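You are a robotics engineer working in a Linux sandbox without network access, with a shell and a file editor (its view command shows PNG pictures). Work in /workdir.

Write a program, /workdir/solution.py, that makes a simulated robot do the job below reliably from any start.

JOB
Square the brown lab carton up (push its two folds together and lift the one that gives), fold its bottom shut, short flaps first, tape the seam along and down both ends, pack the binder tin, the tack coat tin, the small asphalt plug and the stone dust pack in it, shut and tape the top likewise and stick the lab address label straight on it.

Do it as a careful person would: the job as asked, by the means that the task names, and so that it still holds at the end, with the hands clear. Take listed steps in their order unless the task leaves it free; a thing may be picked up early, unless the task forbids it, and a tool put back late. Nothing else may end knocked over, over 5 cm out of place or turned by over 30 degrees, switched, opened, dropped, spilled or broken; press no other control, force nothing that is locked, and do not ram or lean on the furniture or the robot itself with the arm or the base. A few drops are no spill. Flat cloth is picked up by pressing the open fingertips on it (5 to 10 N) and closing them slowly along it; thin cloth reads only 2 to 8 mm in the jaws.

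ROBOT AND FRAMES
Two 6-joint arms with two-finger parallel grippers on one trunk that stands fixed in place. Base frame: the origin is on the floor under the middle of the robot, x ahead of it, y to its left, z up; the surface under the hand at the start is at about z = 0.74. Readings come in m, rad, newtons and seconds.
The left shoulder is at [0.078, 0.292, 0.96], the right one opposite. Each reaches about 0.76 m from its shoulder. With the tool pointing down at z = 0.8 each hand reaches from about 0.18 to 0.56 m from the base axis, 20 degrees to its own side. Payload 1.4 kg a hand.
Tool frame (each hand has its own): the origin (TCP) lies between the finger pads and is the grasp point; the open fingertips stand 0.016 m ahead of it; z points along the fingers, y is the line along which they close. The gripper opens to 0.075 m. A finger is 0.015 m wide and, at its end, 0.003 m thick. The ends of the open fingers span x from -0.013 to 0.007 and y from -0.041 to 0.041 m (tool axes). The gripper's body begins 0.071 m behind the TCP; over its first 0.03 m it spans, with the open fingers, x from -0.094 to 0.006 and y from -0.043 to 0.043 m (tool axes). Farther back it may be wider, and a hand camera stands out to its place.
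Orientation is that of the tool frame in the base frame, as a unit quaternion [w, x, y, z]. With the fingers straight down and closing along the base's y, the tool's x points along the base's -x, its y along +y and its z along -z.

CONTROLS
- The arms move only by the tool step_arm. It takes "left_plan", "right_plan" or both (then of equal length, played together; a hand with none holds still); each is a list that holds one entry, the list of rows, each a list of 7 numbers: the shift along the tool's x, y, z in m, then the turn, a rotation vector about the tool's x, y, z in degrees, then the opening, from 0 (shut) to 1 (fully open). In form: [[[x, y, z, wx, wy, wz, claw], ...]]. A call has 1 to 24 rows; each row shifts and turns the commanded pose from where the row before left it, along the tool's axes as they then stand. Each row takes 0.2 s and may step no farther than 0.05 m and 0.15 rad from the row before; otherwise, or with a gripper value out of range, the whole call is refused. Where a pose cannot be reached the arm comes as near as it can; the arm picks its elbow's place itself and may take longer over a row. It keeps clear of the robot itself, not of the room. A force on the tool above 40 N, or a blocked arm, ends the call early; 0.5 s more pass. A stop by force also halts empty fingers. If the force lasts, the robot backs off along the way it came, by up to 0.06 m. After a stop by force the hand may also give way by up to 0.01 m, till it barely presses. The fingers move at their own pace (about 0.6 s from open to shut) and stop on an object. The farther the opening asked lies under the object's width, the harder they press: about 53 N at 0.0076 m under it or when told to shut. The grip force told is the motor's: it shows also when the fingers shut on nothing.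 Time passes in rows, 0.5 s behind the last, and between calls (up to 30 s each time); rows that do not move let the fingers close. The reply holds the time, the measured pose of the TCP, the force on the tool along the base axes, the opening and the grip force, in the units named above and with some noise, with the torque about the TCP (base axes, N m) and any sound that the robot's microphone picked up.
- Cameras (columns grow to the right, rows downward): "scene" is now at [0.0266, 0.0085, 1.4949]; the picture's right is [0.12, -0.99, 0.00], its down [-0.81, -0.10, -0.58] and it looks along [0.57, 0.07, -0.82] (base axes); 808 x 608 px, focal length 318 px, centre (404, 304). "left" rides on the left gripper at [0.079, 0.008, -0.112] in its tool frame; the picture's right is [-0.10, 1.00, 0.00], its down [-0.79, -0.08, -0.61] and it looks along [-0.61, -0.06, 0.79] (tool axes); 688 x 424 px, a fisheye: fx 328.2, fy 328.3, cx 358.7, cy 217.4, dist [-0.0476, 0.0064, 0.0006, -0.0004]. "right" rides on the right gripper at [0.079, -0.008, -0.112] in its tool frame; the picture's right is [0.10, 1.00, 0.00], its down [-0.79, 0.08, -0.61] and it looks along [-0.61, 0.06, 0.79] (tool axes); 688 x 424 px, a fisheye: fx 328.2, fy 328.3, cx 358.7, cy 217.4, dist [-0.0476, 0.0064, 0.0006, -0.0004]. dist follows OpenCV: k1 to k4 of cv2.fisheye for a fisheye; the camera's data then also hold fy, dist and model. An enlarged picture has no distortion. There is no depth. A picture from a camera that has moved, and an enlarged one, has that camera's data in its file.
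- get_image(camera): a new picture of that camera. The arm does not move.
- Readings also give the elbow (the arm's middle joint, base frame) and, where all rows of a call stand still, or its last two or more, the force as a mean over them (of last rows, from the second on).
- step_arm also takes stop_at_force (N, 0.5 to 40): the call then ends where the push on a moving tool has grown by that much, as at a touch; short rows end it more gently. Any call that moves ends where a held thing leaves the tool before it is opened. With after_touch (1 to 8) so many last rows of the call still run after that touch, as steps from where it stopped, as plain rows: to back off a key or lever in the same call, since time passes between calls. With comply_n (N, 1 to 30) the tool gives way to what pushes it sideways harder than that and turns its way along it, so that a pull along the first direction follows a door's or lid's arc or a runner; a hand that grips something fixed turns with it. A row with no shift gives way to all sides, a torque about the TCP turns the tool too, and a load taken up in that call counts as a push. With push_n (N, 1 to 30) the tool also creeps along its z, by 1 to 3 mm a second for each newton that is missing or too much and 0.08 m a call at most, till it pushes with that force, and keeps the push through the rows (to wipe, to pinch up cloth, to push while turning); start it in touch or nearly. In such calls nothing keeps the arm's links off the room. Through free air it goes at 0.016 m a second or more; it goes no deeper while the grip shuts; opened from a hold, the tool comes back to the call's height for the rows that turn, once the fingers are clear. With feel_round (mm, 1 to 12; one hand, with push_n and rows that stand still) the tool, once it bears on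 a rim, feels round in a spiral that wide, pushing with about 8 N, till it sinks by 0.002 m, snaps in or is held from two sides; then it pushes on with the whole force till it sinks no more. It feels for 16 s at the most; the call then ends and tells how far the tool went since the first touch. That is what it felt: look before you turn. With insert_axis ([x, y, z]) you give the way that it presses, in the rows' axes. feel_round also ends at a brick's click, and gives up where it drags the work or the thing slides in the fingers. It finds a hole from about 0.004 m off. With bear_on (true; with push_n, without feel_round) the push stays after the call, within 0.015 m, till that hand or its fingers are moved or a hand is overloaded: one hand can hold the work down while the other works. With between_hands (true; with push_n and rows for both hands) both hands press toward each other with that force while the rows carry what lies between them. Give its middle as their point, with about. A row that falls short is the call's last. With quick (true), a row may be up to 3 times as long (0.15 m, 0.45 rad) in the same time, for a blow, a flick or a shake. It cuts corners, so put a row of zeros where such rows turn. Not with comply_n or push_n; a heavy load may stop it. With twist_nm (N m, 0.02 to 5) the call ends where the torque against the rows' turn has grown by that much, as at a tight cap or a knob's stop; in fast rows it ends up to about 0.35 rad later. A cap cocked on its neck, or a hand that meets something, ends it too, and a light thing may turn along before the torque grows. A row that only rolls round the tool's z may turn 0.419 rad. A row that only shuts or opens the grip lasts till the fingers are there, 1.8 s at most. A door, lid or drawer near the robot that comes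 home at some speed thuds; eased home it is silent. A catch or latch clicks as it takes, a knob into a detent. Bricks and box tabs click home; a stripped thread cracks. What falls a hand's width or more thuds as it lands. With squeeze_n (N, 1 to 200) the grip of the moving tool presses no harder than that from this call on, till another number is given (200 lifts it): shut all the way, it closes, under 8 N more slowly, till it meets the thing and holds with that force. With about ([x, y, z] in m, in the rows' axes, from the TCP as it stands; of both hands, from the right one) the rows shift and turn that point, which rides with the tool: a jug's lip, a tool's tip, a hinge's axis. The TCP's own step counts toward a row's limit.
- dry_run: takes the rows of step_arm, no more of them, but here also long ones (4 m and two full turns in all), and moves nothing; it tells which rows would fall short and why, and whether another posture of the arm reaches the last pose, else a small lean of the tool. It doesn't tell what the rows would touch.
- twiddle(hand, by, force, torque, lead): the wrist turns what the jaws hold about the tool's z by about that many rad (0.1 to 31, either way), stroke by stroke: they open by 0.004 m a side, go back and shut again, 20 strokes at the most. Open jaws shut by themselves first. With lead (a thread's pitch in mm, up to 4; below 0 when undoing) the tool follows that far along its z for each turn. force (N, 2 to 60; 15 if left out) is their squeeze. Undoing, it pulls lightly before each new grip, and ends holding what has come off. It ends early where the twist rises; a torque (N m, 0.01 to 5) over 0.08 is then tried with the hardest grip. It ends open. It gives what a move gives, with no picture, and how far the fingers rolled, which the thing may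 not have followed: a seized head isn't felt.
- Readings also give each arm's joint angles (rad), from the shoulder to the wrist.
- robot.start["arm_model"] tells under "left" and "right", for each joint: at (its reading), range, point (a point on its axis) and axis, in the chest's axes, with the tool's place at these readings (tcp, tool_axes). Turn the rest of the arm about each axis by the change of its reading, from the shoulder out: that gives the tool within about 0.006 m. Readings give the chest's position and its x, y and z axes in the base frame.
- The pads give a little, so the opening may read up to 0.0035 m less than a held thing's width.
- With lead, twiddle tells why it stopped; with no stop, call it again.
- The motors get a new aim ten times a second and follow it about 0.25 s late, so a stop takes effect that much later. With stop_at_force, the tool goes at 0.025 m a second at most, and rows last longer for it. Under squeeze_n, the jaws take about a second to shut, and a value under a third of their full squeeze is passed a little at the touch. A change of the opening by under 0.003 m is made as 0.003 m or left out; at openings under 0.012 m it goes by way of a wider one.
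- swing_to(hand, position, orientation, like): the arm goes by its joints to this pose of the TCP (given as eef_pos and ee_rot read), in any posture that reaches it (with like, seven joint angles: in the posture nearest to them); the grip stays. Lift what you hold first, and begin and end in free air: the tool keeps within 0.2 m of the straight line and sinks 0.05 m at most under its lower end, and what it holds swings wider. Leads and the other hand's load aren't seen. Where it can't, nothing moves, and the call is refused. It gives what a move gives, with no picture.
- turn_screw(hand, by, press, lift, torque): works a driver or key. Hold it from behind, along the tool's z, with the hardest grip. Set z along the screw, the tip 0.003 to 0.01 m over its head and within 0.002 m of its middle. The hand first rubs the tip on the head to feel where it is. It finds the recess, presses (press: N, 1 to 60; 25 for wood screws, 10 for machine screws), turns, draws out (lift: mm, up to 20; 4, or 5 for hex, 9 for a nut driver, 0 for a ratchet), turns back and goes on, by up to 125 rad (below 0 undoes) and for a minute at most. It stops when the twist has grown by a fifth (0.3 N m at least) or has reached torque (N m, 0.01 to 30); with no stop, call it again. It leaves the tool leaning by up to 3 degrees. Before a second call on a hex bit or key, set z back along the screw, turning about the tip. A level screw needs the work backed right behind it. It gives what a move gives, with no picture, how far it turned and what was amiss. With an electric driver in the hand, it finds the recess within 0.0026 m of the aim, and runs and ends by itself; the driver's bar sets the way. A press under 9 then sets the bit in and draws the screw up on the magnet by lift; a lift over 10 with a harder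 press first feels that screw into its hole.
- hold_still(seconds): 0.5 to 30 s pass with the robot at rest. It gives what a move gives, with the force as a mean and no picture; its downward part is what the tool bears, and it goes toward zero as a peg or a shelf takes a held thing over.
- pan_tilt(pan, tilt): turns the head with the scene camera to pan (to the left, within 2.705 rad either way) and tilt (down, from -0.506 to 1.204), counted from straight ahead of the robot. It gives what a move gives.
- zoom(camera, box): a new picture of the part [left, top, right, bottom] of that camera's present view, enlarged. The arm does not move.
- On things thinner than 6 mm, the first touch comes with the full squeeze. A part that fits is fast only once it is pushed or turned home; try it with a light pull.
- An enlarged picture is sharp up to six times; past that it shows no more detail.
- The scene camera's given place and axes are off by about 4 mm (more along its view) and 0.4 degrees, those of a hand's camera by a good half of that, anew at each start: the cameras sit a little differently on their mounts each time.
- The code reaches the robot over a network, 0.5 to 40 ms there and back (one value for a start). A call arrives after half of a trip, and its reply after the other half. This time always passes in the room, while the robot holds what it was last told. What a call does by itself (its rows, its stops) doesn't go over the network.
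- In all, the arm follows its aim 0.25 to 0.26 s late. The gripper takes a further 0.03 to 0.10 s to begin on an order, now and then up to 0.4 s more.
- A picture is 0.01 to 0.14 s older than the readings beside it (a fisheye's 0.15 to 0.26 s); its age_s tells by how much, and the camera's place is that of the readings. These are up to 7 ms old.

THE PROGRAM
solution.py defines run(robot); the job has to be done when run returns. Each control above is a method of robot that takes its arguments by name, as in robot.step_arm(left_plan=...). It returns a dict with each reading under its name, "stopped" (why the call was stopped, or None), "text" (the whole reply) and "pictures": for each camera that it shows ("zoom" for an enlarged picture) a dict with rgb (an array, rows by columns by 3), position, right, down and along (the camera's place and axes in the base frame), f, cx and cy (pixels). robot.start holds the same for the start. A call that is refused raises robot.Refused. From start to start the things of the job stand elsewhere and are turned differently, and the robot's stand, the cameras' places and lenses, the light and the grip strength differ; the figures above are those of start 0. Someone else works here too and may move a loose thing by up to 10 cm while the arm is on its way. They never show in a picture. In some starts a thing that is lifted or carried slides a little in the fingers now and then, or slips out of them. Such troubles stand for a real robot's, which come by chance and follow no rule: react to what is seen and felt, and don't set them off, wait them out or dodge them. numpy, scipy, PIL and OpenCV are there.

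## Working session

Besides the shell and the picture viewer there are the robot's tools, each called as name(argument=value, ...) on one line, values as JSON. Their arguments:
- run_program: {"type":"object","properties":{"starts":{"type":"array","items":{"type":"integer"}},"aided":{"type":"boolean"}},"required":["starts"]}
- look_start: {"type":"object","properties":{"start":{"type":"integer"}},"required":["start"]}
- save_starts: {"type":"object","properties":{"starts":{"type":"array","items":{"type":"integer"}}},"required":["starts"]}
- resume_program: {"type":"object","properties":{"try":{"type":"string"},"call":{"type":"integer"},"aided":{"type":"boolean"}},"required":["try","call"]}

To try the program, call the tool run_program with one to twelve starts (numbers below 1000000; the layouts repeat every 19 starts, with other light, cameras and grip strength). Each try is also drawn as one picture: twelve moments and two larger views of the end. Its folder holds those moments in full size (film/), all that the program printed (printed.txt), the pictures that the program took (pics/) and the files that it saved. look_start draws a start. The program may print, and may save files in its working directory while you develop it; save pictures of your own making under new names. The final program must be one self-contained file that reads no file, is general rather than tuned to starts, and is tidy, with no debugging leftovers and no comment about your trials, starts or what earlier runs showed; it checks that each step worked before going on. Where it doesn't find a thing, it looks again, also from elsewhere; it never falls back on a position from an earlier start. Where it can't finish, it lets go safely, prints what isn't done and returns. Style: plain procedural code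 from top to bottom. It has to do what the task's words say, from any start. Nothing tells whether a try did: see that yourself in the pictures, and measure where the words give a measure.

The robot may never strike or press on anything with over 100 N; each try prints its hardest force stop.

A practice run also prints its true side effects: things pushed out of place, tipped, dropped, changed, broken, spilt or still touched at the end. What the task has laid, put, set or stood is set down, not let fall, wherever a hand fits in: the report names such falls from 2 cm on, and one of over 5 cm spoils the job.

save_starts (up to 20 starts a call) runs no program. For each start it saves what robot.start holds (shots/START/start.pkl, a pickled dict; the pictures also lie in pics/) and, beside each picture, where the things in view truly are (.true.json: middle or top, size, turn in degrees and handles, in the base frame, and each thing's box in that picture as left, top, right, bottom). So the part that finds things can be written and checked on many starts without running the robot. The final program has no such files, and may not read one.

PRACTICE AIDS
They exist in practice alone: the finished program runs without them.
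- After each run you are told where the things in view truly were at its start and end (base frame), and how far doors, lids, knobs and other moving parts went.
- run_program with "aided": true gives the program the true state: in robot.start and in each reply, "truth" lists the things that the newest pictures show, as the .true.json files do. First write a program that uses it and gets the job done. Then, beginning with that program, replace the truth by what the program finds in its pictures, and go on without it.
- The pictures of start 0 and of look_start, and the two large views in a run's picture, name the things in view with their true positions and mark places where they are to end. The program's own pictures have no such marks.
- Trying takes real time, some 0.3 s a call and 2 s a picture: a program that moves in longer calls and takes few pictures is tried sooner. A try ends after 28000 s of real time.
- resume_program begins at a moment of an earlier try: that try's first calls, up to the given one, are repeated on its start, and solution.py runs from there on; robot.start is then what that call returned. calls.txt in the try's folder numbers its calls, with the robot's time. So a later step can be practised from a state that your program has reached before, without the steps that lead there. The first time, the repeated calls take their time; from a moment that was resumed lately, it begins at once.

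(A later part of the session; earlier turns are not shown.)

```bash
cd /workdir; cat src/40_finding.py src/20_shapes.py
```

```text
# ---------------------------------------------------------------- finding the things

def patch(centre, half, round_=False):
    return part(centre, np.eye(3), half, round_)


def look(colour, z, radius, parts, paints=(1,)):
    """A thing's colour, the height and radius to look at, and its parts that have the colour (1) or hide it (0)."""
    return SimpleNamespace(colour=colour, z=z, radius=radius, parts=parts, paints=paints)


TIN = [patch(-0.005 * Z, (0.0268, 0.0268, 0.013), True), patch(0.013 * Z, (0.0275, 0.0275, 0.005), True),
       patch(0.018 * Z, (0.0245, 0.0245, 0), True)]
LOOKS = {"gun": look("red", GUN_Z, 0.2, [patch((-0.089, -0.018, 0), (0.062, 0.0098, 0.0148)),
                                         patch(GUN_HUB + 0.0265 * Z, (0.036, 0.036, 0), True)], (1, 1)),
         "label": look("white", LABEL_Z, 0.11, [patch(0 * Z, (*LABEL / 2, 0))]),
         "binder tin": look("red", 0.758, 0.08, TIN, (1, 0, 1)),
         "tack coat tin": look("blue", 0.758, 0.08, TIN, (1, 0, 1)),
         "small asphalt plug": look("dark", 0.759, 0.08, [patch(0 * Z, ITEMS["small asphalt plug"][1], True)]),
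         PACK: look("green", 0.757, 0.09, [patch(0 * Z, ITEMS[PACK][1]), patch(0.017 * Z, (0.028, 0.0185, 0))], (1, 0))}
MAP_STEP = 0.003


def table_map(picture, colour, z, ignore=()):
    """A colour's likeness seen from straight above, and the place of each cell."""
    grid = np.stack(np.meshgrid(np.arange(0.08, 1.1, MAP_STEP), np.arange(-0.9, 0.9, MAP_STEP), [z]), -1)[:, :, 0]
    image = likeness(picture.rgb, table_colour(picture), colour) * (1 - hidden(picture, ignore))
    return sample(picture, image, grid), grid


def blob(picture, colour, z, radius, ignore=()):
    """The place on the table where a colour best fills a disc and not the ring round it."""
    values, grid = table_map(picture, colour, z, ignore)
    front, back, right, left = S.table
    on_table = (grid[..., 0] > front) & (grid[..., 0] < back - 0.03) & (grid[..., 1] > right + 0.03) & (grid[..., 1] < left - 0.03)
    reach = int(1.6 * radius / MAP_STEP)
    distance = np.hypot(*(np.indices((2 * reach + 1,) * 2) - reach)) * MAP_STEP
    disc, ring = distance < radius, (distance > 1.25 * radius) & (distance < 1.6 * radius)
    response = cv2.filter2D(values, -1, np.float32(disc / disc.sum() - ring / ring.sum())) * on_table
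    return grid[np.unravel_index(response.argmax(), response.shape)]


def find_table(picture):
    """Front, back, right and left edge. The robot's plate may hide the front one."""
    values, grid = table_map(picture, "table", TABLE)
    xs, ys = grid[0, :, 0], grid[:, 0, 1]
    depth, span = int(0.7 / MAP_STEP), int(1.4 / MAP_STEP)
    across = np.convolve(values[:, (xs > 0.35) & (xs < 0.75)].mean(1) - 0.3, np.ones(span), "valid")
    right = ys[across.argmax()]
    profile = values[(ys > right + 0.03) & (ys < right + 1.37)].mean(0)
    drop = np.convolve(profile, np.r_[-np.ones(6), np.ones(6)], "same")
    back = xs[depth:][drop[depth:-6].argmax()]
    return np.array([back - 0.7, back, right, right + 1.4])


def find_poster(picture):
    """The instruction sheet that leans at the back of the table."""
    view = aimed(picture, np.array([S.table[0] + 0.53, S.table[2:].mean(), TABLE + 0.12]), 0.42, 600)
    white = likeness(view.rgb, view.grey, "white") * (1 - hidden(view))
    shapes = cv2.findContours(np.uint8(white > 0.5), cv2.RETR_EXTERNAL, cv2.CHAIN_APPROX_SIMPLE)[0]
    inner = [cv2.convexHull(a) for a in shapes if a.min() > 0]
    if not inner:
        raise Trouble("the instruction sheet is not in view")
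    view.rgb[:] = view.grey
    cv2.fillConvexPoly(view.rgb, max(inner, key=cv2.contourArea), (1.4 * view.grey).clip(0, 255).tolist())

    def sheet(n):
        return SimpleNamespace(at=n[:2], yaw=n[2], lean=POSTER_LEAN)

    fit = match(view, "white", lambda n: shape("poster", sheet(n)), [S.table[0] + 0.46, S.table[2:].mean(), 0], [0.03, 0.03, 3])
    if fit.share < 0.85:
        raise Trouble("the instruction sheet is not in view")
    return sheet(fit.numbers)


def refine(name, picture, guess):
    """A small thing's place from one picture, near a guess; None if it isn't seen there."""
    looks = LOOKS[name]
    view = aimed(picture, level(guess.at, looks.z), looks.radius, 300)
    others = [other for other in S.things if other != name and other != "poster" and (name, other) != ("label", "feeder")]
    away = 0.018 * toward(heading(view.R[:, 2]))[:2]
    starts = {"gun": [(0, 0)], "label": [(0, 0), (0, -30), (0, 30)], PACK: [(0, a) for a in range(0, 180, 30)]}.get(name)

    def parts_for(n):
        return placed(looks.parts, level(n, looks.z), rot(Z, n[2]))

    fit = max((match(view, looks.colour, parts_for, [*(guess.at[:2] + step * away), guess.yaw + turn],
                     [0.012, 0.012, 8 * bool(starts)], others, looks.paints)
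               for step, turn in starts or [(0, 0), (-1, 0), (1, 0)]), key=lambda fit: fit.score)
    if fit.share > 0.65 and fit.visible > (0.2 if name == "gun" else 0.45):
        return SimpleNamespace(at=fit.numbers[:2], yaw=fit.numbers[2])
    return None


def search(name, picture):
    """A first guess of a small thing's place from a picture of the whole table."""
    colour, z = LOOKS[name].colour, LOOKS[name].z
    others = [other for other in S.things if other != name and (name, other) != ("label", "feeder")]
    if name == "label":
        return SimpleNamespace(at=blob(picture, colour, z, 0.048, others), yaw=0.0)
    if name != "gun":
        return SimpleNamespace(at=blob(picture, colour, z, 0.035 if name == PACK else 0.028, others), yaw=0.0)
    hub = blob(picture, "gun", GUN_Z, 0.054, others)
    red = likeness(picture.rgb, table_colour(picture), "red")
    yaws = np.arange(-180, 180, 2.0)
    handle = np.linspace([-0.15, -0.018, 0], [-0.04, -0.018, 0], 12) - GUN_HUB
    yaw = yaws[sample(picture, red, np.array([hub + handle @ rot(Z, a).T for a in yaws])).mean(1).argmax()]
    return SimpleNamespace(at=hub - rot(Z, yaw) @ GUN_HUB, yaw=yaw)


def note(name, thing):
    if name == "label":
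        thing.yaw = (thing.yaw + 90) % 180 - 90
        S.things["feeder"] = changed(thing, at=thing.at + 0.026 * toward(thing.yaw)[:2])
    S.things[name] = thing
    return thing


def seen_from_head(name, guess):
    for _ in range(3):
        thing = refine(name, close_up(level(guess.at, LOOKS[name].z), LOOKS[name].radius), guess)
        if not thing or apart(thing.at, guess.at) < 0.02:
            return thing
        guess = thing
    return None


def seen_from_hands(name):
    """Search the table with the hands' cameras."""
    for (hand, side), (x, y) in product(SIDE.items(), ((0.55, 0.42), (0.55, 0.15), (0.35, 0.52))):
        stop = next(viewpoints(hand, np.array([x, side * y, TABLE]), unit([-0.3, 0.2 * side, 1]), 0.28, 0.38), None)
        if stop:
            park(OTHER[hand])
            travel({hand: stop})
            wait(0.5)
            picture = photo(hand)
            thing = refine(name, picture, search(name, picture))
            if thing and apart(thing.at, (x, side * y)) < 0.25:
                return thing
    return None


def locate(name):
    """Find a small thing anew: where it was, elsewhere on the table, or hidden from the head."""
    survey()
    thing = name in S.things and seen_from_head(name, S.things[name])
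    thing = thing or seen_from_head(name, search(name, S.overview)) or seen_from_hands(name)
    if not thing:
        raise Trouble(f"the {name} was not found")
    return note(name, thing)


def survey():
    """With the arms out of the way, note the small things that have been moved."""
    park()
    S.overview = photo("scene")
    for name in [name for name in LOOKS if name in S.things]:
        known = S.things[name]
        thing = refine(name, S.overview, known)
        if not thing or apart(thing.at, known.at) > 0.012:
            guess = search(name, S.overview)
            if apart(guess.at, known.at) < 0.13 and (thing := seen_from_head(name, guess)):
                note(name, thing)


def see_carton(*guesses):
    """Fit the carton's place, and its fold angle while no flaps hold it square; keep the guess that fits best."""
    guesses = guesses or [S.things["carton"]]
    centre = carton_centre(guesses[0])
    view = aimed(close_up(centre, 0.3), centre, 0.34)

    def fitted(guess):
        loose = guess.fold > FLAT and not any(guess.upper + guess.lower)
        fit = match(view, "card", lambda n: shape("carton", changed(guess, at=n[:2], yaw=n[2], fold=n[3])),
                    [*guess.at[:2], guess.yaw, guess.fold], [0.016, 0.016, 5, 6 * loose], ["gun"])
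        return fit, changed(guess, at=fit.numbers[:2], yaw=fit.numbers[2], fold=fit.numbers[3])

    left, right, near, far = guesses[0].upper
    half_done = [changed(guesses[0], upper=upper) for upper in ((60, 60, near, far), (left, right, near, 25), (left, right, near, 45))]
    for options in (guesses, half_done):
        fit, carton = max(map(fitted, options), key=lambda pair: pair[0].score)
        if fit.share > 0.85 and fit.visible > 0.35:
            return note("carton", carton)
    raise Trouble("the carton is not seen as it should be")


def find_flat_carton():
    values, grid = table_map(S.overview, "bare card", TABLE + 0.012, ["poster", "gun"])
    solid = cv2.morphologyEx(np.uint8(values > 0.5), cv2.MORPH_OPEN, np.ones((7, 7), np.uint8))
    count, labels, stats, _ = cv2.connectedComponentsWithStats(cv2.dilate(solid, np.ones((5, 5), np.uint8)))
    if count < 2:
        raise Trouble("the flat carton is not in view")
    points = grid[labels == 1 + stats[1:, cv2.CC_STAT_AREA].argmax()]
    way = np.linalg.eigh(np.cov(points[:, :2].T))[1][:, 1]
    see_carton(SimpleNamespace(at=points.mean(0)[:2], yaw=heading(way) % 180 - 180, stance="lying", fold=FLAT,
                               upper=(0, 0, 0, 0), lower=(0, 0, 0, 0)))


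def look_round():
    """Find the table and what the head sees on it."""
    park()
    S.overview, S.things = photo("scene"), {name: S.things[name] for name in S.things if name == "poster"}
    S.table = find_table(S.overview)
    if "poster" not in S.things:
        note("poster", find_poster(S.overview))
    for name in ("gun", "carton", "label", *ITEMS):
        if name == "carton":
            find_flat_carton()
        elif thing := seen_from_head(name, search(name, S.overview)):
            note(name, thing)


def find_things():
    look_round()
    for name in LOOKS:
        if name not in S.things:
            locate(name)


# ---------------------------------------------------------------- shapes of the things

ITEMS = {"binder tin": ("red", (0.0275, 0.0275, 0.018)),
         "tack coat tin": ("blue", (0.0275, 0.0275, 0.018)),
         "small asphalt plug": ("dark", (0.0255, 0.0255, 0.019)),
         "stone dust pack": ("green", (0.0375, 0.025, 0.017))}
PACK = "stone dust pack"
POSTER = np.array([0.42, 0.3])
POSTER_LEAN = 30.0
LABEL = np.array([0.114, 0.076])
LABEL_Z = 0.815
GUN_Z = 0.769
GUN_HUB = np.array([0.036, 0.009, 0.0])
GUN_ROLLER = np.array([0.142, -0.0505, 0.0])
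LONG, SHORT, WALL, FLAP, BOARD = 0.25, 0.17, 0.101, 0.086, 0.004
FLAT = 2.0  # the angle between the walls of the carton as it comes


def part(centre, R, half, round_=False):
    """A box, or a cylinder about its third axis."""
    return SimpleNamespace(centre=np.asarray(centre, float), R=R, half=np.asarray(half, float), round=round_)


def placed(parts, p, R):
    return [part(p + R @ a.centre, R @ a.R, a.half, a.round) for a in parts]


BOX_CORNERS = np.array(list(product((-1, 1), repeat=3)), float)
RIM_POINTS = np.array([[cos(a), sin(a), z] for a in range(0, 360, 15) for z in (-1, 1)])


def corners(a):
    return a.centre + ((RIM_POINTS if a.round else BOX_CORNERS) * a.half) @ a.R.T


def stacked(parts):
    return tuple(np.array([getattr(a, field) for a in parts]) for field in ("centre", "R", "half", "round"))


def gaps(stack, points):
    """From each point to the nearest of the stacked parts, below zero inside it."""
    centres, turns, halves, round_ = stack
    d = np.abs((points - centres[:, None]) @ turns)
    d[round_, :, 0], d[round_, :, 1] = np.hypot(d[round_, :, 0], d[round_, :, 1]), 0
    x, y, z = np.moveaxis(d - halves[:, None], -1, 0)
    deepest = np.maximum(np.maximum(x, y), z)
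    return np.where(deepest < 0, deepest, np.sqrt(sum(np.maximum(a, 0) ** 2 for a in (x, y, z)))).min(0)


def skin(parts, spacing=0.02):
    """Points spread over the surfaces of parts."""
    points = []
    for a in parts:
        if a.round:
            points.append(np.vstack([corners(a), a.centre + a.R[:, 2] * a.half[2], a.centre - a.R[:, 2] * a.half[2]]))
        else:
            grid = np.array(list(product(*(np.linspace(-1, 1, int(2 * h / spacing) + 2) for h in a.half))))
            points.append(a.centre + (grid[np.abs(grid).max(1) == 1] * a.half) @ a.R.T)
    return np.vstack(points)


GUN = [part(GUN_HUB, np.eye(3), (0.054, 0.054, 0.026), True),
       part((-0.092, -0.018, 0), np.eye(3), (0.063, 0.011, 0.016)),
       part(GUN_ROLLER, np.eye(3), (0.013, 0.013, 0.026), True),
       part((0.108, -0.022, 0), rot(Z, -40), (0.032, 0.01, 0.026)),
       part((-0.03, 0, -0.028), np.eye(3), (0.025, 0.033, 0.001))]


def carton_parts(centre, R, fold=90.0, upper=(0, 0, 0, 0), lower=(0, 0, 0, 0)):
    """Walls and flaps. R holds u, the way across and the way up the tube; the flaps' angles are
    those of the left, right, near and far one, 0 when open and 90 when shut."""
    slant = toward(fold)
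    walls = ((-LONG / 2 * X, slant, SHORT, 1), (LONG / 2 * X, slant, SHORT, -1),
             (-SHORT / 2 * slant, X, LONG, -1), (SHORT / 2 * slant, X, LONG, 1))
    parts = []
    for k, (middle, along, length, sense) in enumerate(walls):
        out = sense * cross(Z, along)
        middle = middle + BOARD / 2 * out
        parts.append(part(middle, axes(along, Z), (length / 2, BOARD / 2, WALL / 2)))
        for up, angles in ((Z, upper), (-Z, lower)):
            way = cos(angles[k]) * up - sin(angles[k]) * out
            hinge = middle + (WALL / 2 - BOARD * (length == SHORT)) * up
            parts.append(part(hinge + FLAP / 2 * way, axes(along, way), (length / 2 - 0.003, BOARD / 2, FLAP / 2)))
    return placed(parts, centre, R)


def carton_centre(thing):
    height = {"lying": BOARD + SHORT / 2 * sin(thing.fold), "on flaps": WALL / 2 + FLAP, "upright": WALL / 2 + 0.002}
    return level(thing.at, TABLE + height[thing.stance])


def shape(name, thing):
    """The parts of a thing that stands at thing.at, turned by thing.yaw."""
    R = rot(Z, thing.yaw)
    if name == "carton":
        R = R @ rot(X, 90) if thing.stance == "lying" else R
        return carton_parts(carton_centre(thing), R, thing.fold, thing.upper, thing.lower)
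    if name == "gun":
        return placed(GUN, level(thing.at, GUN_Z), R)
    if name == "label":
        return [part(level(thing.at, LABEL_Z), R, (*LABEL / 2, 0.0005))]
    if name == "feeder":
        return [part(level(thing.at, TABLE + 0.0375), R, (0.059, 0.06, 0.0375))]
    if name == "poster":
        R = R @ rot(Y, thing.lean)
        return [part(level(thing.at, TABLE + 0.002) + POSTER[1] / 2 * R[:, 2], R, (0.0005, *POSTER / 2))]
    half = ITEMS[name][1]
    return [part(level(thing.at, TABLE + half[2]), R, half, name != PACK)]


def changed(thing, **changes):
    return SimpleNamespace(**{**vars(thing), **changes})


def wedge(sense):
    """Points on one shut finger."""
    rows = [np.linspace([0.007 + 0.009 * s, sense * thick, 0.016 - 0.058 * s],
                        [-0.008 - 0.052 * s, sense * thick, 0.016 - 0.058 * s], 2 + int(3 * s))
            for s in np.linspace(0, 1, 5) for thick in (0, 0.003 + 0.023 * s)]
    return np.vstack(rows + [skin([part((-0.037, sense * 0.014, -0.054), np.eye(3), (0.055, 0.014, 0.008))], 0.03)])


FINGERS = (wedge(1), wedge(-1))
HAND_BLOCKS = [skin([part(centre, np.eye(3), half)], 0.03) for centre, half in (
    ((-0.038, 0, -0.068), (0.058, 0.045, 0.012)), ((-0.055, 0, -0.108), (0.045, 0.035, 0.028)),
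    ((-0.043, 0, -0.168), (0.043, 0.042, 0.032)), ((0.085, 0, -0.12), (0.015, 0.02, 0.015)),
    ((0.035, 0, -0.12), (0.035, 0.005, 0.005)))]


def hand_blocks(width):
    """The hand as clouds of points in tool axes, each one convex."""
    return [FINGERS[0] + width / 2 * Y, FINGERS[1] - width / 2 * Y] + HAND_BLOCKS
```

```bash
cd /workdir; nproc; cat src/24_room.py; grep -n "held" src/30_pictures.py; grep -n "^def " src/30_pictures.py src/50_calibrate.py src/65_squaring.py; cat dev/mock_stubs.py | head -70
```

```text
2
# ---------------------------------------------------------------- room for the arms

BODY = [part((-0.055, 0, 0.43), np.eye(3), (0.2, 0.45, 0.43)), part((0, 0, 0.8), np.eye(3), (0.055, 0.055, 0.8), True),
        *(part(level(base(hand), 0.8), np.eye(3), (0.06, 0.06, 0.16), True) for hand in SIDE)]
HAND_CLOUDS = {}


def obstacles(ignore=(), **supposed):
    """All solid parts, stacked for gaps(); things can be left out, or supposed to be elsewhere."""
    things = {**S.things, **supposed}
    parts = BODY + [a for name, thing in things.items() if name not in ignore for a in shape(name, thing)]
    if "table" not in ignore:
        parts = parts + [part((0.7, 0, TABLE - 0.3), np.eye(3), (0.6, 1.0, 0.3))]
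    return stacked(parts)


def arm_cloud(hand, pose, opening=None, loads=True):
    """Balls that cover the hand, its load and the forearm: centres and radii. Also the joints' places."""
    opening = round(S.claw[hand] if opening is None else opening, 3)
    if opening not in HAND_CLOUDS:
        HAND_CLOUDS[opening] = np.vstack(hand_blocks(opening))
    points = HAND_CLOUDS[opening]
    if S.held[hand] and loads:
        points = np.vstack([points, S.held[hand].skin])
    joints = chain(hand, inverse(hand, pose))[1]
    links = np.vstack([np.linspace(joints[2], joints[3], 8), np.linspace(joints[3], joints[4], 3)[1:]])
    return np.vstack([pose[0] + points @ pose[1].T, links]), np.r_[np.zeros(len(points)), np.full(10, 0.036)], joints


def room(hand, pose, world, opening=None):
    """How far the arm stays from the obstacles and from itself; below zero also out of its reach."""
    free = 0.4 * freedom(hand, pose)
    if free < 0:
        return free
    points, radii, joints = arm_cloud(hand, pose, opening)
    bone = unit(joints[2] - joints[1])
    near = points[:-10] - joints[1]
    own = np.linalg.norm(near - np.clip(near @ bone, 0, UPPER)[:, None] * bone, axis=1).min() - 0.035
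    return min(free, own, (gaps(world, points) - radii).min())


def spacing(name, thing):
    """How far a thing would stay from the other things and the robot's body."""
    return gaps(obstacles([name, "table"]), skin(shape(name, thing), 0.03)).min()


def between_arms(poses, loads=True):
    (a, ra), (b, rb) = ((np.vstack([points, np.linspace(joints[1], joints[2], 14)]), np.r_[radii, np.full(14, 0.027)])
                        for points, radii, joints in (arm_cloud(hand, poses[hand], None, loads) for hand in SIDE))
    return (cdist(a, b) - ra[:, None] - rb).min() - 0.02


def roomiest(options, measure, enough=0.012):
    """The first option whose measures are all large enough, or else the one whose least is largest."""
    best, most = None, -np.inf
    for option in options:
        least = np.inf
        for value in measure(option):
            least = min(least, value)
            if least <= most:
                break
        if least >= enough:
            return option, least
        if least > most:
            best, most = option, least
    return best, most


def rows_between(a, b, step, turn):
    angle = np.arccos(np.clip((np.trace(a[1].T @ b[1]) - 1) / 2, -1, 1))
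    return max(1, int(np.ceil(max(np.linalg.norm(b[0] - a[0]) / step, angle / turn) - 1e-6)))


def joint_path(hand, a, b):
    start, end = inverse(hand, a), inverse(hand, b)
    probe = [forward(hand, start + (end - start) * s) for s in np.linspace(0, 1, 5)]
    count = 4 * max(rows_between(*pair, 0.004, 0.013) for pair in zip(probe, probe[1:])) // 10 + 1
    return [forward(hand, start + (end - start) * (k + 1) / count) for k in range(count - 1)] + [b]


def route(hand, start, goal, other=None):
    """A path that keeps clear of everything, and of the other arm if its pose is given; else None."""
    world = obstacles()

    def clearance(pose):
        free = room(hand, pose, world)
        return free if other is None or free < 0 else min(free, between_arms({hand: pose, OTHER[hand]: other}))

    ends = [(end[0], clearance(end) - 0.004) for end in (start, goal)]

    def leg(a, b):
        path = joint_path(hand, a, b)
        for pose in path[len(path) // 2::-4] + path[len(path) // 2::4] + path:
            if clearance(pose) < min(0.02, *(free + 0.2 * np.linalg.norm(pose[0] - p) for p, free in ends)):
                return None
        return path

    def exits(end):
        shifts = (0.06 * Z, -0.07 * end[1][:, 2], 0.14 * Z, 0.08 * (Z + SIDE[hand] * Y), 0.1 * SIDE[hand] * Y)
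        return [end] + [moved(end, shift) for shift in shifts if leg(end, moved(end, shift))]

    if direct := leg(start, goal):
        return direct
    outs, ins = exits(start), exits(goal)
    for a, b in sorted(product(range(len(outs)), range(len(ins))), key=sum)[1:]:
        if middle := leg(outs[a], ins[b]):
            return (joint_path(hand, start, outs[a]) if a else []) + middle + (joint_path(hand, ins[b], goal) if b else [])
    chance, centre = np.random.default_rng(0), (inverse(hand, start) + inverse(hand, goal)) / 2
    for k in range(400):
        via = forward(hand, np.clip(centre + chance.normal(size=6) * (0.25 + k / 400), LOW + 0.15, HIGH - 0.15))
        if clearance(via) > 0.03:
            first = next((joint_path(hand, start, a) + path for a in outs if (path := leg(a, via))), None)
            last = first and next((path + joint_path(hand, b, goal) for b in ins if (path := leg(via, b))), None)
            if last:
                return first + last
    return None


37:        p, held = read_pose(S.reply, camera)
38:        picture.q = inverse(camera, (p, held))
39:        picture.mount = held.T @ (picture.told[0] - p), held.T @ R
140:        if S.held[hand] and S.held[hand].name in names:
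141:            clouds.append(p + S.held[hand].skin @ R.T)
src/30_pictures.py:3:def project(picture, points):
src/30_pictures.py:14:def rays(picture, pixels):
src/30_pictures.py:20:def meet(picture, sight, point, normal):
src/30_pictures.py:25:def sample(picture, image, points):
src/30_pictures.py:30:def developed(reply, key, camera):
src/30_pictures.py:43:def corrected(picture, errors):
src/30_pictures.py:53:def photo(camera):
src/30_pictures.py:57:def close_up(point, radius):
src/30_pictures.py:68:def aimed(picture, point, radius, size=420):
src/30_pictures.py:80:def table_colour(picture):
src/30_pictures.py:90:def ramp(values, low, high):
src/30_pictures.py:94:def likeness(rgb, grey, colour):
src/30_pictures.py:120:def outline(picture, clouds, paints=repeat(1)):
src/30_pictures.py:132:def hidden(picture, names=()):
src/30_pictures.py:150:def match(view, colour, parts_for, start, steps, ignore=(), paints=repeat(1)):
src/50_calibrate.py:10:def brightness(picture):
src/50_calibrate.py:14:def sheet_edges(picture, sheet):
src/50_calibrate.py:32:def print_marks(picture, sheet, margin):
src/50_calibrate.py:40:def sightings(picture, sheet, known):
src/50_calibrate.py:53:def softened(misses):
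src/50_calibrate.py:58:def solve_errors(reference, pictures):
src/50_calibrate.py:93:def viewpoints(hand, target, facing, near, far):
src/50_calibrate.py:105:def varied(hand, poses, count):
src/50_calibrate.py:118:def calibrate():
src/65_squaring.py:3:def frame(carton=None):
src/65_squaring.py:8:def fold_poses(carton, back=0.0):
src/65_squaring.py:18:def drag_flat_carton():
src/65_squaring.py:53:def break_folds(carton):
src/65_squaring.py:80:def press_between(poses, force):
src/65_squaring.py:85:def refolded(carton, fold, slide=0.0):
src/65_squaring.py:91:def bend_open(carton, errors):
src/65_squaring.py:113:def lean_over(carton):
src/65_squaring.py:130:def square_carton():
def survey(): park()
def seen_from_head(name,guess): S.robot.pics+=1; return changed(guess)
def spot(hand,name): S.robot.pics+=1; return S.things[name]
def see_carton(*g): S.robot.pics+=1; return note('carton',g[0] if g else S.things['carton'])
def regauge_gun(): S.robot.pics+=1
_pb=press_between
def press_between(poses,force): _pb(poses,0 if force<14 else force)
_clasp=clasp
def check_load(hand): pass
_take=take
def take(hand,name,grasp,opening,size,*a):
    S.robot.between=lambda h: size if h==hand else 0.0
    _take(hand,name,grasp,opening,size,*a)
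_put=put_down
def put_down(hand,t): _put(hand,t); S.robot.between=lambda h:0.0
_Trouble=Trouble
SOFT=('missed','not between','did not stick','not cut','far enough')
import re as _re
def soften(fname):
    import inspect
    src=inspect.getsource(globals()[fname])
    for w in SOFT: src=_re.sub(r'raise Trouble\(f?"[^"]*%s[^"]*"\)'%w,'pass',src)
    exec(compile(src,'/src/'+fname,'exec'),globals())
for n_ in('break_folds','carry_carton','tape_seam','fold_short_flaps'): soften(n_)
_choose=choose
def choose(options,measure,what,enough=0.012,least=0.0):
    o,free=roomiest(options,measure,enough)
    if free<min(enough,0.008) or VERB: print('   choose',what,round(free*1000),brief(o) if VERB else '')
    if free<least: raise Trouble('no room to '+what)
    return o
VERB='-v' in sys.argv
def brief(o):
    if isinstance(o,SimpleNamespace): return '(%.2f %.2f %.0f)'%(*o.at[:2],o.yaw)
    if isinstance(o,np.ndarray): return str(o.round(3)) if o.ndim==1 else 'z'+str(o[:,2].round(2))
    if isinstance(o,(tuple,list)): return '['+' '.join(map(brief,o))+']'
    return str(o)
def attempt(step,*a):
    t=time.process_time(); t0=S.reply['time']; step(*a)
    if VERB: print(step.__name__,*a,'cpu %.1f sim %.0f'%(time.process_time()-t,S.reply['time']-t0))
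    return True
STEPS=[(w,globals()[f.__name__],*a) for w,f,*a in STEPS]
_lower=lower
def lower(hand,goal,opening): _lower(hand,goal,opening); S.robot.between=lambda h:0.0
```

```bash
cd /workdir; sed -n 116,177p src/30_pictures.py; cat dev/layouts.py | head -30; python3 dev/layouts.py >/dev/null; cat dev/mockall.sh
```

```text
        return ramp(light, 0.05, 0.25) * plain
    return ramp(light, -0.5, -0.3) * ramp(np.abs(red) + np.abs(yellow), 0.16, 0.1)


def outline(picture, clouds, paints=repeat(1)):
    """The mask of the pixels that convex clouds of points cover; a paint of 0 rubs out what lies behind."""
    mask = np.zeros(picture.rgb.shape[:2], np.uint8)
    for cloud, paint in zip(clouds, paints):
        if picture.dist is None:
            cloud = cloud[(cloud - picture.position) @ picture.R[:, 2] > 0.01]
        if len(cloud) > 2:
            pixels = np.clip(project(picture, cloud), -4000, 4000) * 16
            cv2.fillConvexPoly(mask, cv2.convexHull(pixels.astype(np.int32)), paint, shift=4)
    return mask


def hidden(picture, names=()):
    """The mask of the pixels that the robot, the named things or the picture's border take up."""
    clouds = [np.array([[x, y, 0.86] for x in np.linspace(-0.1, 0.152, 8) for y in np.linspace(-0.4, 0.4, 9)])]
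    for hand in SIDE:
        p, R = pose(hand)
        blocks = hand_blocks(width(hand))
        own = picture.camera == hand
        clouds += [p + block @ R.T for block in (blocks[:3] if own else blocks)]
        if S.held[hand] and S.held[hand].name in names:
            clouds.append(p + S.held[hand].skin @ R.T)
        if not own:
            joints = chain(hand, inverse(hand, (p, R)))[1]
            clouds += [np.vstack([joints[k] + 0.04 * BOX_CORNERS, joints[k + 1] + 0.035 * BOX_CORNERS]) for k in (1, 2, 3)]
    clouds += [corners(a) for name in names if name in S.things for a in shape(name, S.things[name])]
    mask = outline(picture, clouds) | (picture.rgb.max(-1) == 0)
    return cv2.dilate(mask, np.ones((7, 7), np.uint8))


def match(view, colour, parts_for, start, steps, ignore=(), paints=repeat(1)):
    """Fit the outline of a shape to the pixels of a colour. Gives the shape's numbers, a score, the
    share of its visible outline that has the colour, and the share of it that is visible."""
    seen = 1 - hidden(view, ignore)
    gain = (2 * likeness(view.rgb, view.grey, colour) - 1) * seen

    def mask(numbers):
        return outline(view, [corners(a) for a in parts_for(numbers)], paints)

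    def score(numbers):
        return cv2.sumElems(cv2.copyTo(gain, mask(numbers)))[0]

    best, steps = np.array(start, float), np.diag(steps)
    steps = steps[steps.any(1)]
    top = score(best)
    for scale in (1, 0.5, 0.25, 0.12, 0.06, 0.03):
        for _ in range(12):
            before = top
            for step in np.vstack([steps, -steps]) * scale:
                value = score(best + step)
                if value > top:
                    best, top = best + step, value
            if top == before:
                break
    whole, visible = int(mask(best).sum()), int((mask(best) & seen).sum())
    return SimpleNamespace(numbers=best, score=top, share=0.5 + 0.5 * top / max(visible, 1), visible=visible / max(whole, 1))


import json,glob,numpy as np,cv2
def truth(s):
    T={}
    for f in glob.glob(f'/workdir/shots/{s}/pics/*.true.json'):
        d=json.load(open(f))
        for t in (d if isinstance(d,list) else d.get('things',d)): T[t['name']]=t
    return T
if __name__=='__main__':
    S=300; ims=[]
    for s in range(19):
        T=truth(s); im=np.full((270,400,3),255,np.uint8)
        px=lambda p:(int(200-p[1]*S),int(265-p[0]*S))
        def box(c,yaw,a,b,col):
            u=np.array([np.cos(np.radians(yaw)),np.sin(np.radians(yaw))]); v=np.array([-u[1],u[0]])
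            cv2.polylines(im,[np.array([px(np.array(c[:2])+i*u+j*v) for i,j in((a[0],b[0]),(a[1],b[0]),(a[1],b[1]),(a[0],b[1]))])],True,col,1)
        for x in(0.2,0.4,0.6): cv2.line(im,px((x,0.66)),px((x,-0.66)),(225,225,225))
        cv2.line(im,px((0,0)),px((0.85,0)),(225,225,225))
        t=dict(T['brown lab carton inside']); a=np.radians(t['yaw']); t['centre']=np.array(t['top'][:2])+0.0445*np.array([-np.sin(a),np.cos(a)]); box(t['centre'],t['yaw'],(-0.125,0.295),(-0.135,0.135),(30,90,160)); box(t['centre'],t['yaw'],(-0.125,0.125),(-0.05,0.05),(30,90,160))
        t=T['label feeder']; box(t['centre'],t['yaw'],(-0.06,0.06),(-0.059,0.059),(0,0,0))
        t=T['lab address label']; box(t['centre'],t['yaw'],(-0.038,0.038),(-0.057,0.057),(150,150,150))
        t=T.get('red tape gun',dict(centre=np.zeros(3),yaw=0)); box(t['centre'],t['yaw'],(-0.153,-0.03),(-0.029,-0.007),(0,0,255)); a=np.radians(t['yaw']); G=np.array([[np.cos(a),-np.sin(a)],[np.sin(a),np.cos(a)]])
        cv2.circle(im,px(t['centre'][:2]+G@[0.036,0.009]),int(0.054*S),(0,120,255)); cv2.circle(im,px(t['centre'][:2]+G@[0.142,-0.05]),int(0.012*S),(0,0,0))
        for n,col in(('binder tin',(0,0,255)),('tack coat tin',(255,0,0)),('small asphalt plug',(0,0,0))): cv2.circle(im,px(T.get(n,dict(centre=[0,0]))['centre']),int(0.027*S),col,-1)
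        t=T.get('stone dust pack',dict(centre=np.zeros(3),yaw=0)); box(t['centre'],t['yaw'],(-0.0375,0.0375),(-0.025,0.025),(0,160,0))
        for y in(0.3,-0.3): cv2.circle(im,px((0.06,y)),4,(0,0,0),-1)
        cv2.putText(im,str(s),(5,20),0,0.6,(0,0,0),1); cv2.rectangle(im,(0,0),(399,269),(0,0,0))
        ims.append(im)
    ims.append(ims[0]*0+255)
    cv2.imwrite('/tmp/lay.png',np.vstack([np.hstack(ims[i:i+4]) for i in range(0,20,4)]))
#!/bin/bash
cd /workdir
(python3 dev/mock2.py $@ 0 1 2 3 4 5 6 7 8 > /tmp/m1.txt 2>&1 & python3 dev/mock2.py $@ 9 10 11 12 13 14 15 16 17 18 > /tmp/m2.txt 2>&1; wait); cat /tmp/m1.txt /tmp/m2.txt | grep -v '^  *File\|^     \|^$' | cut -c1-330
```

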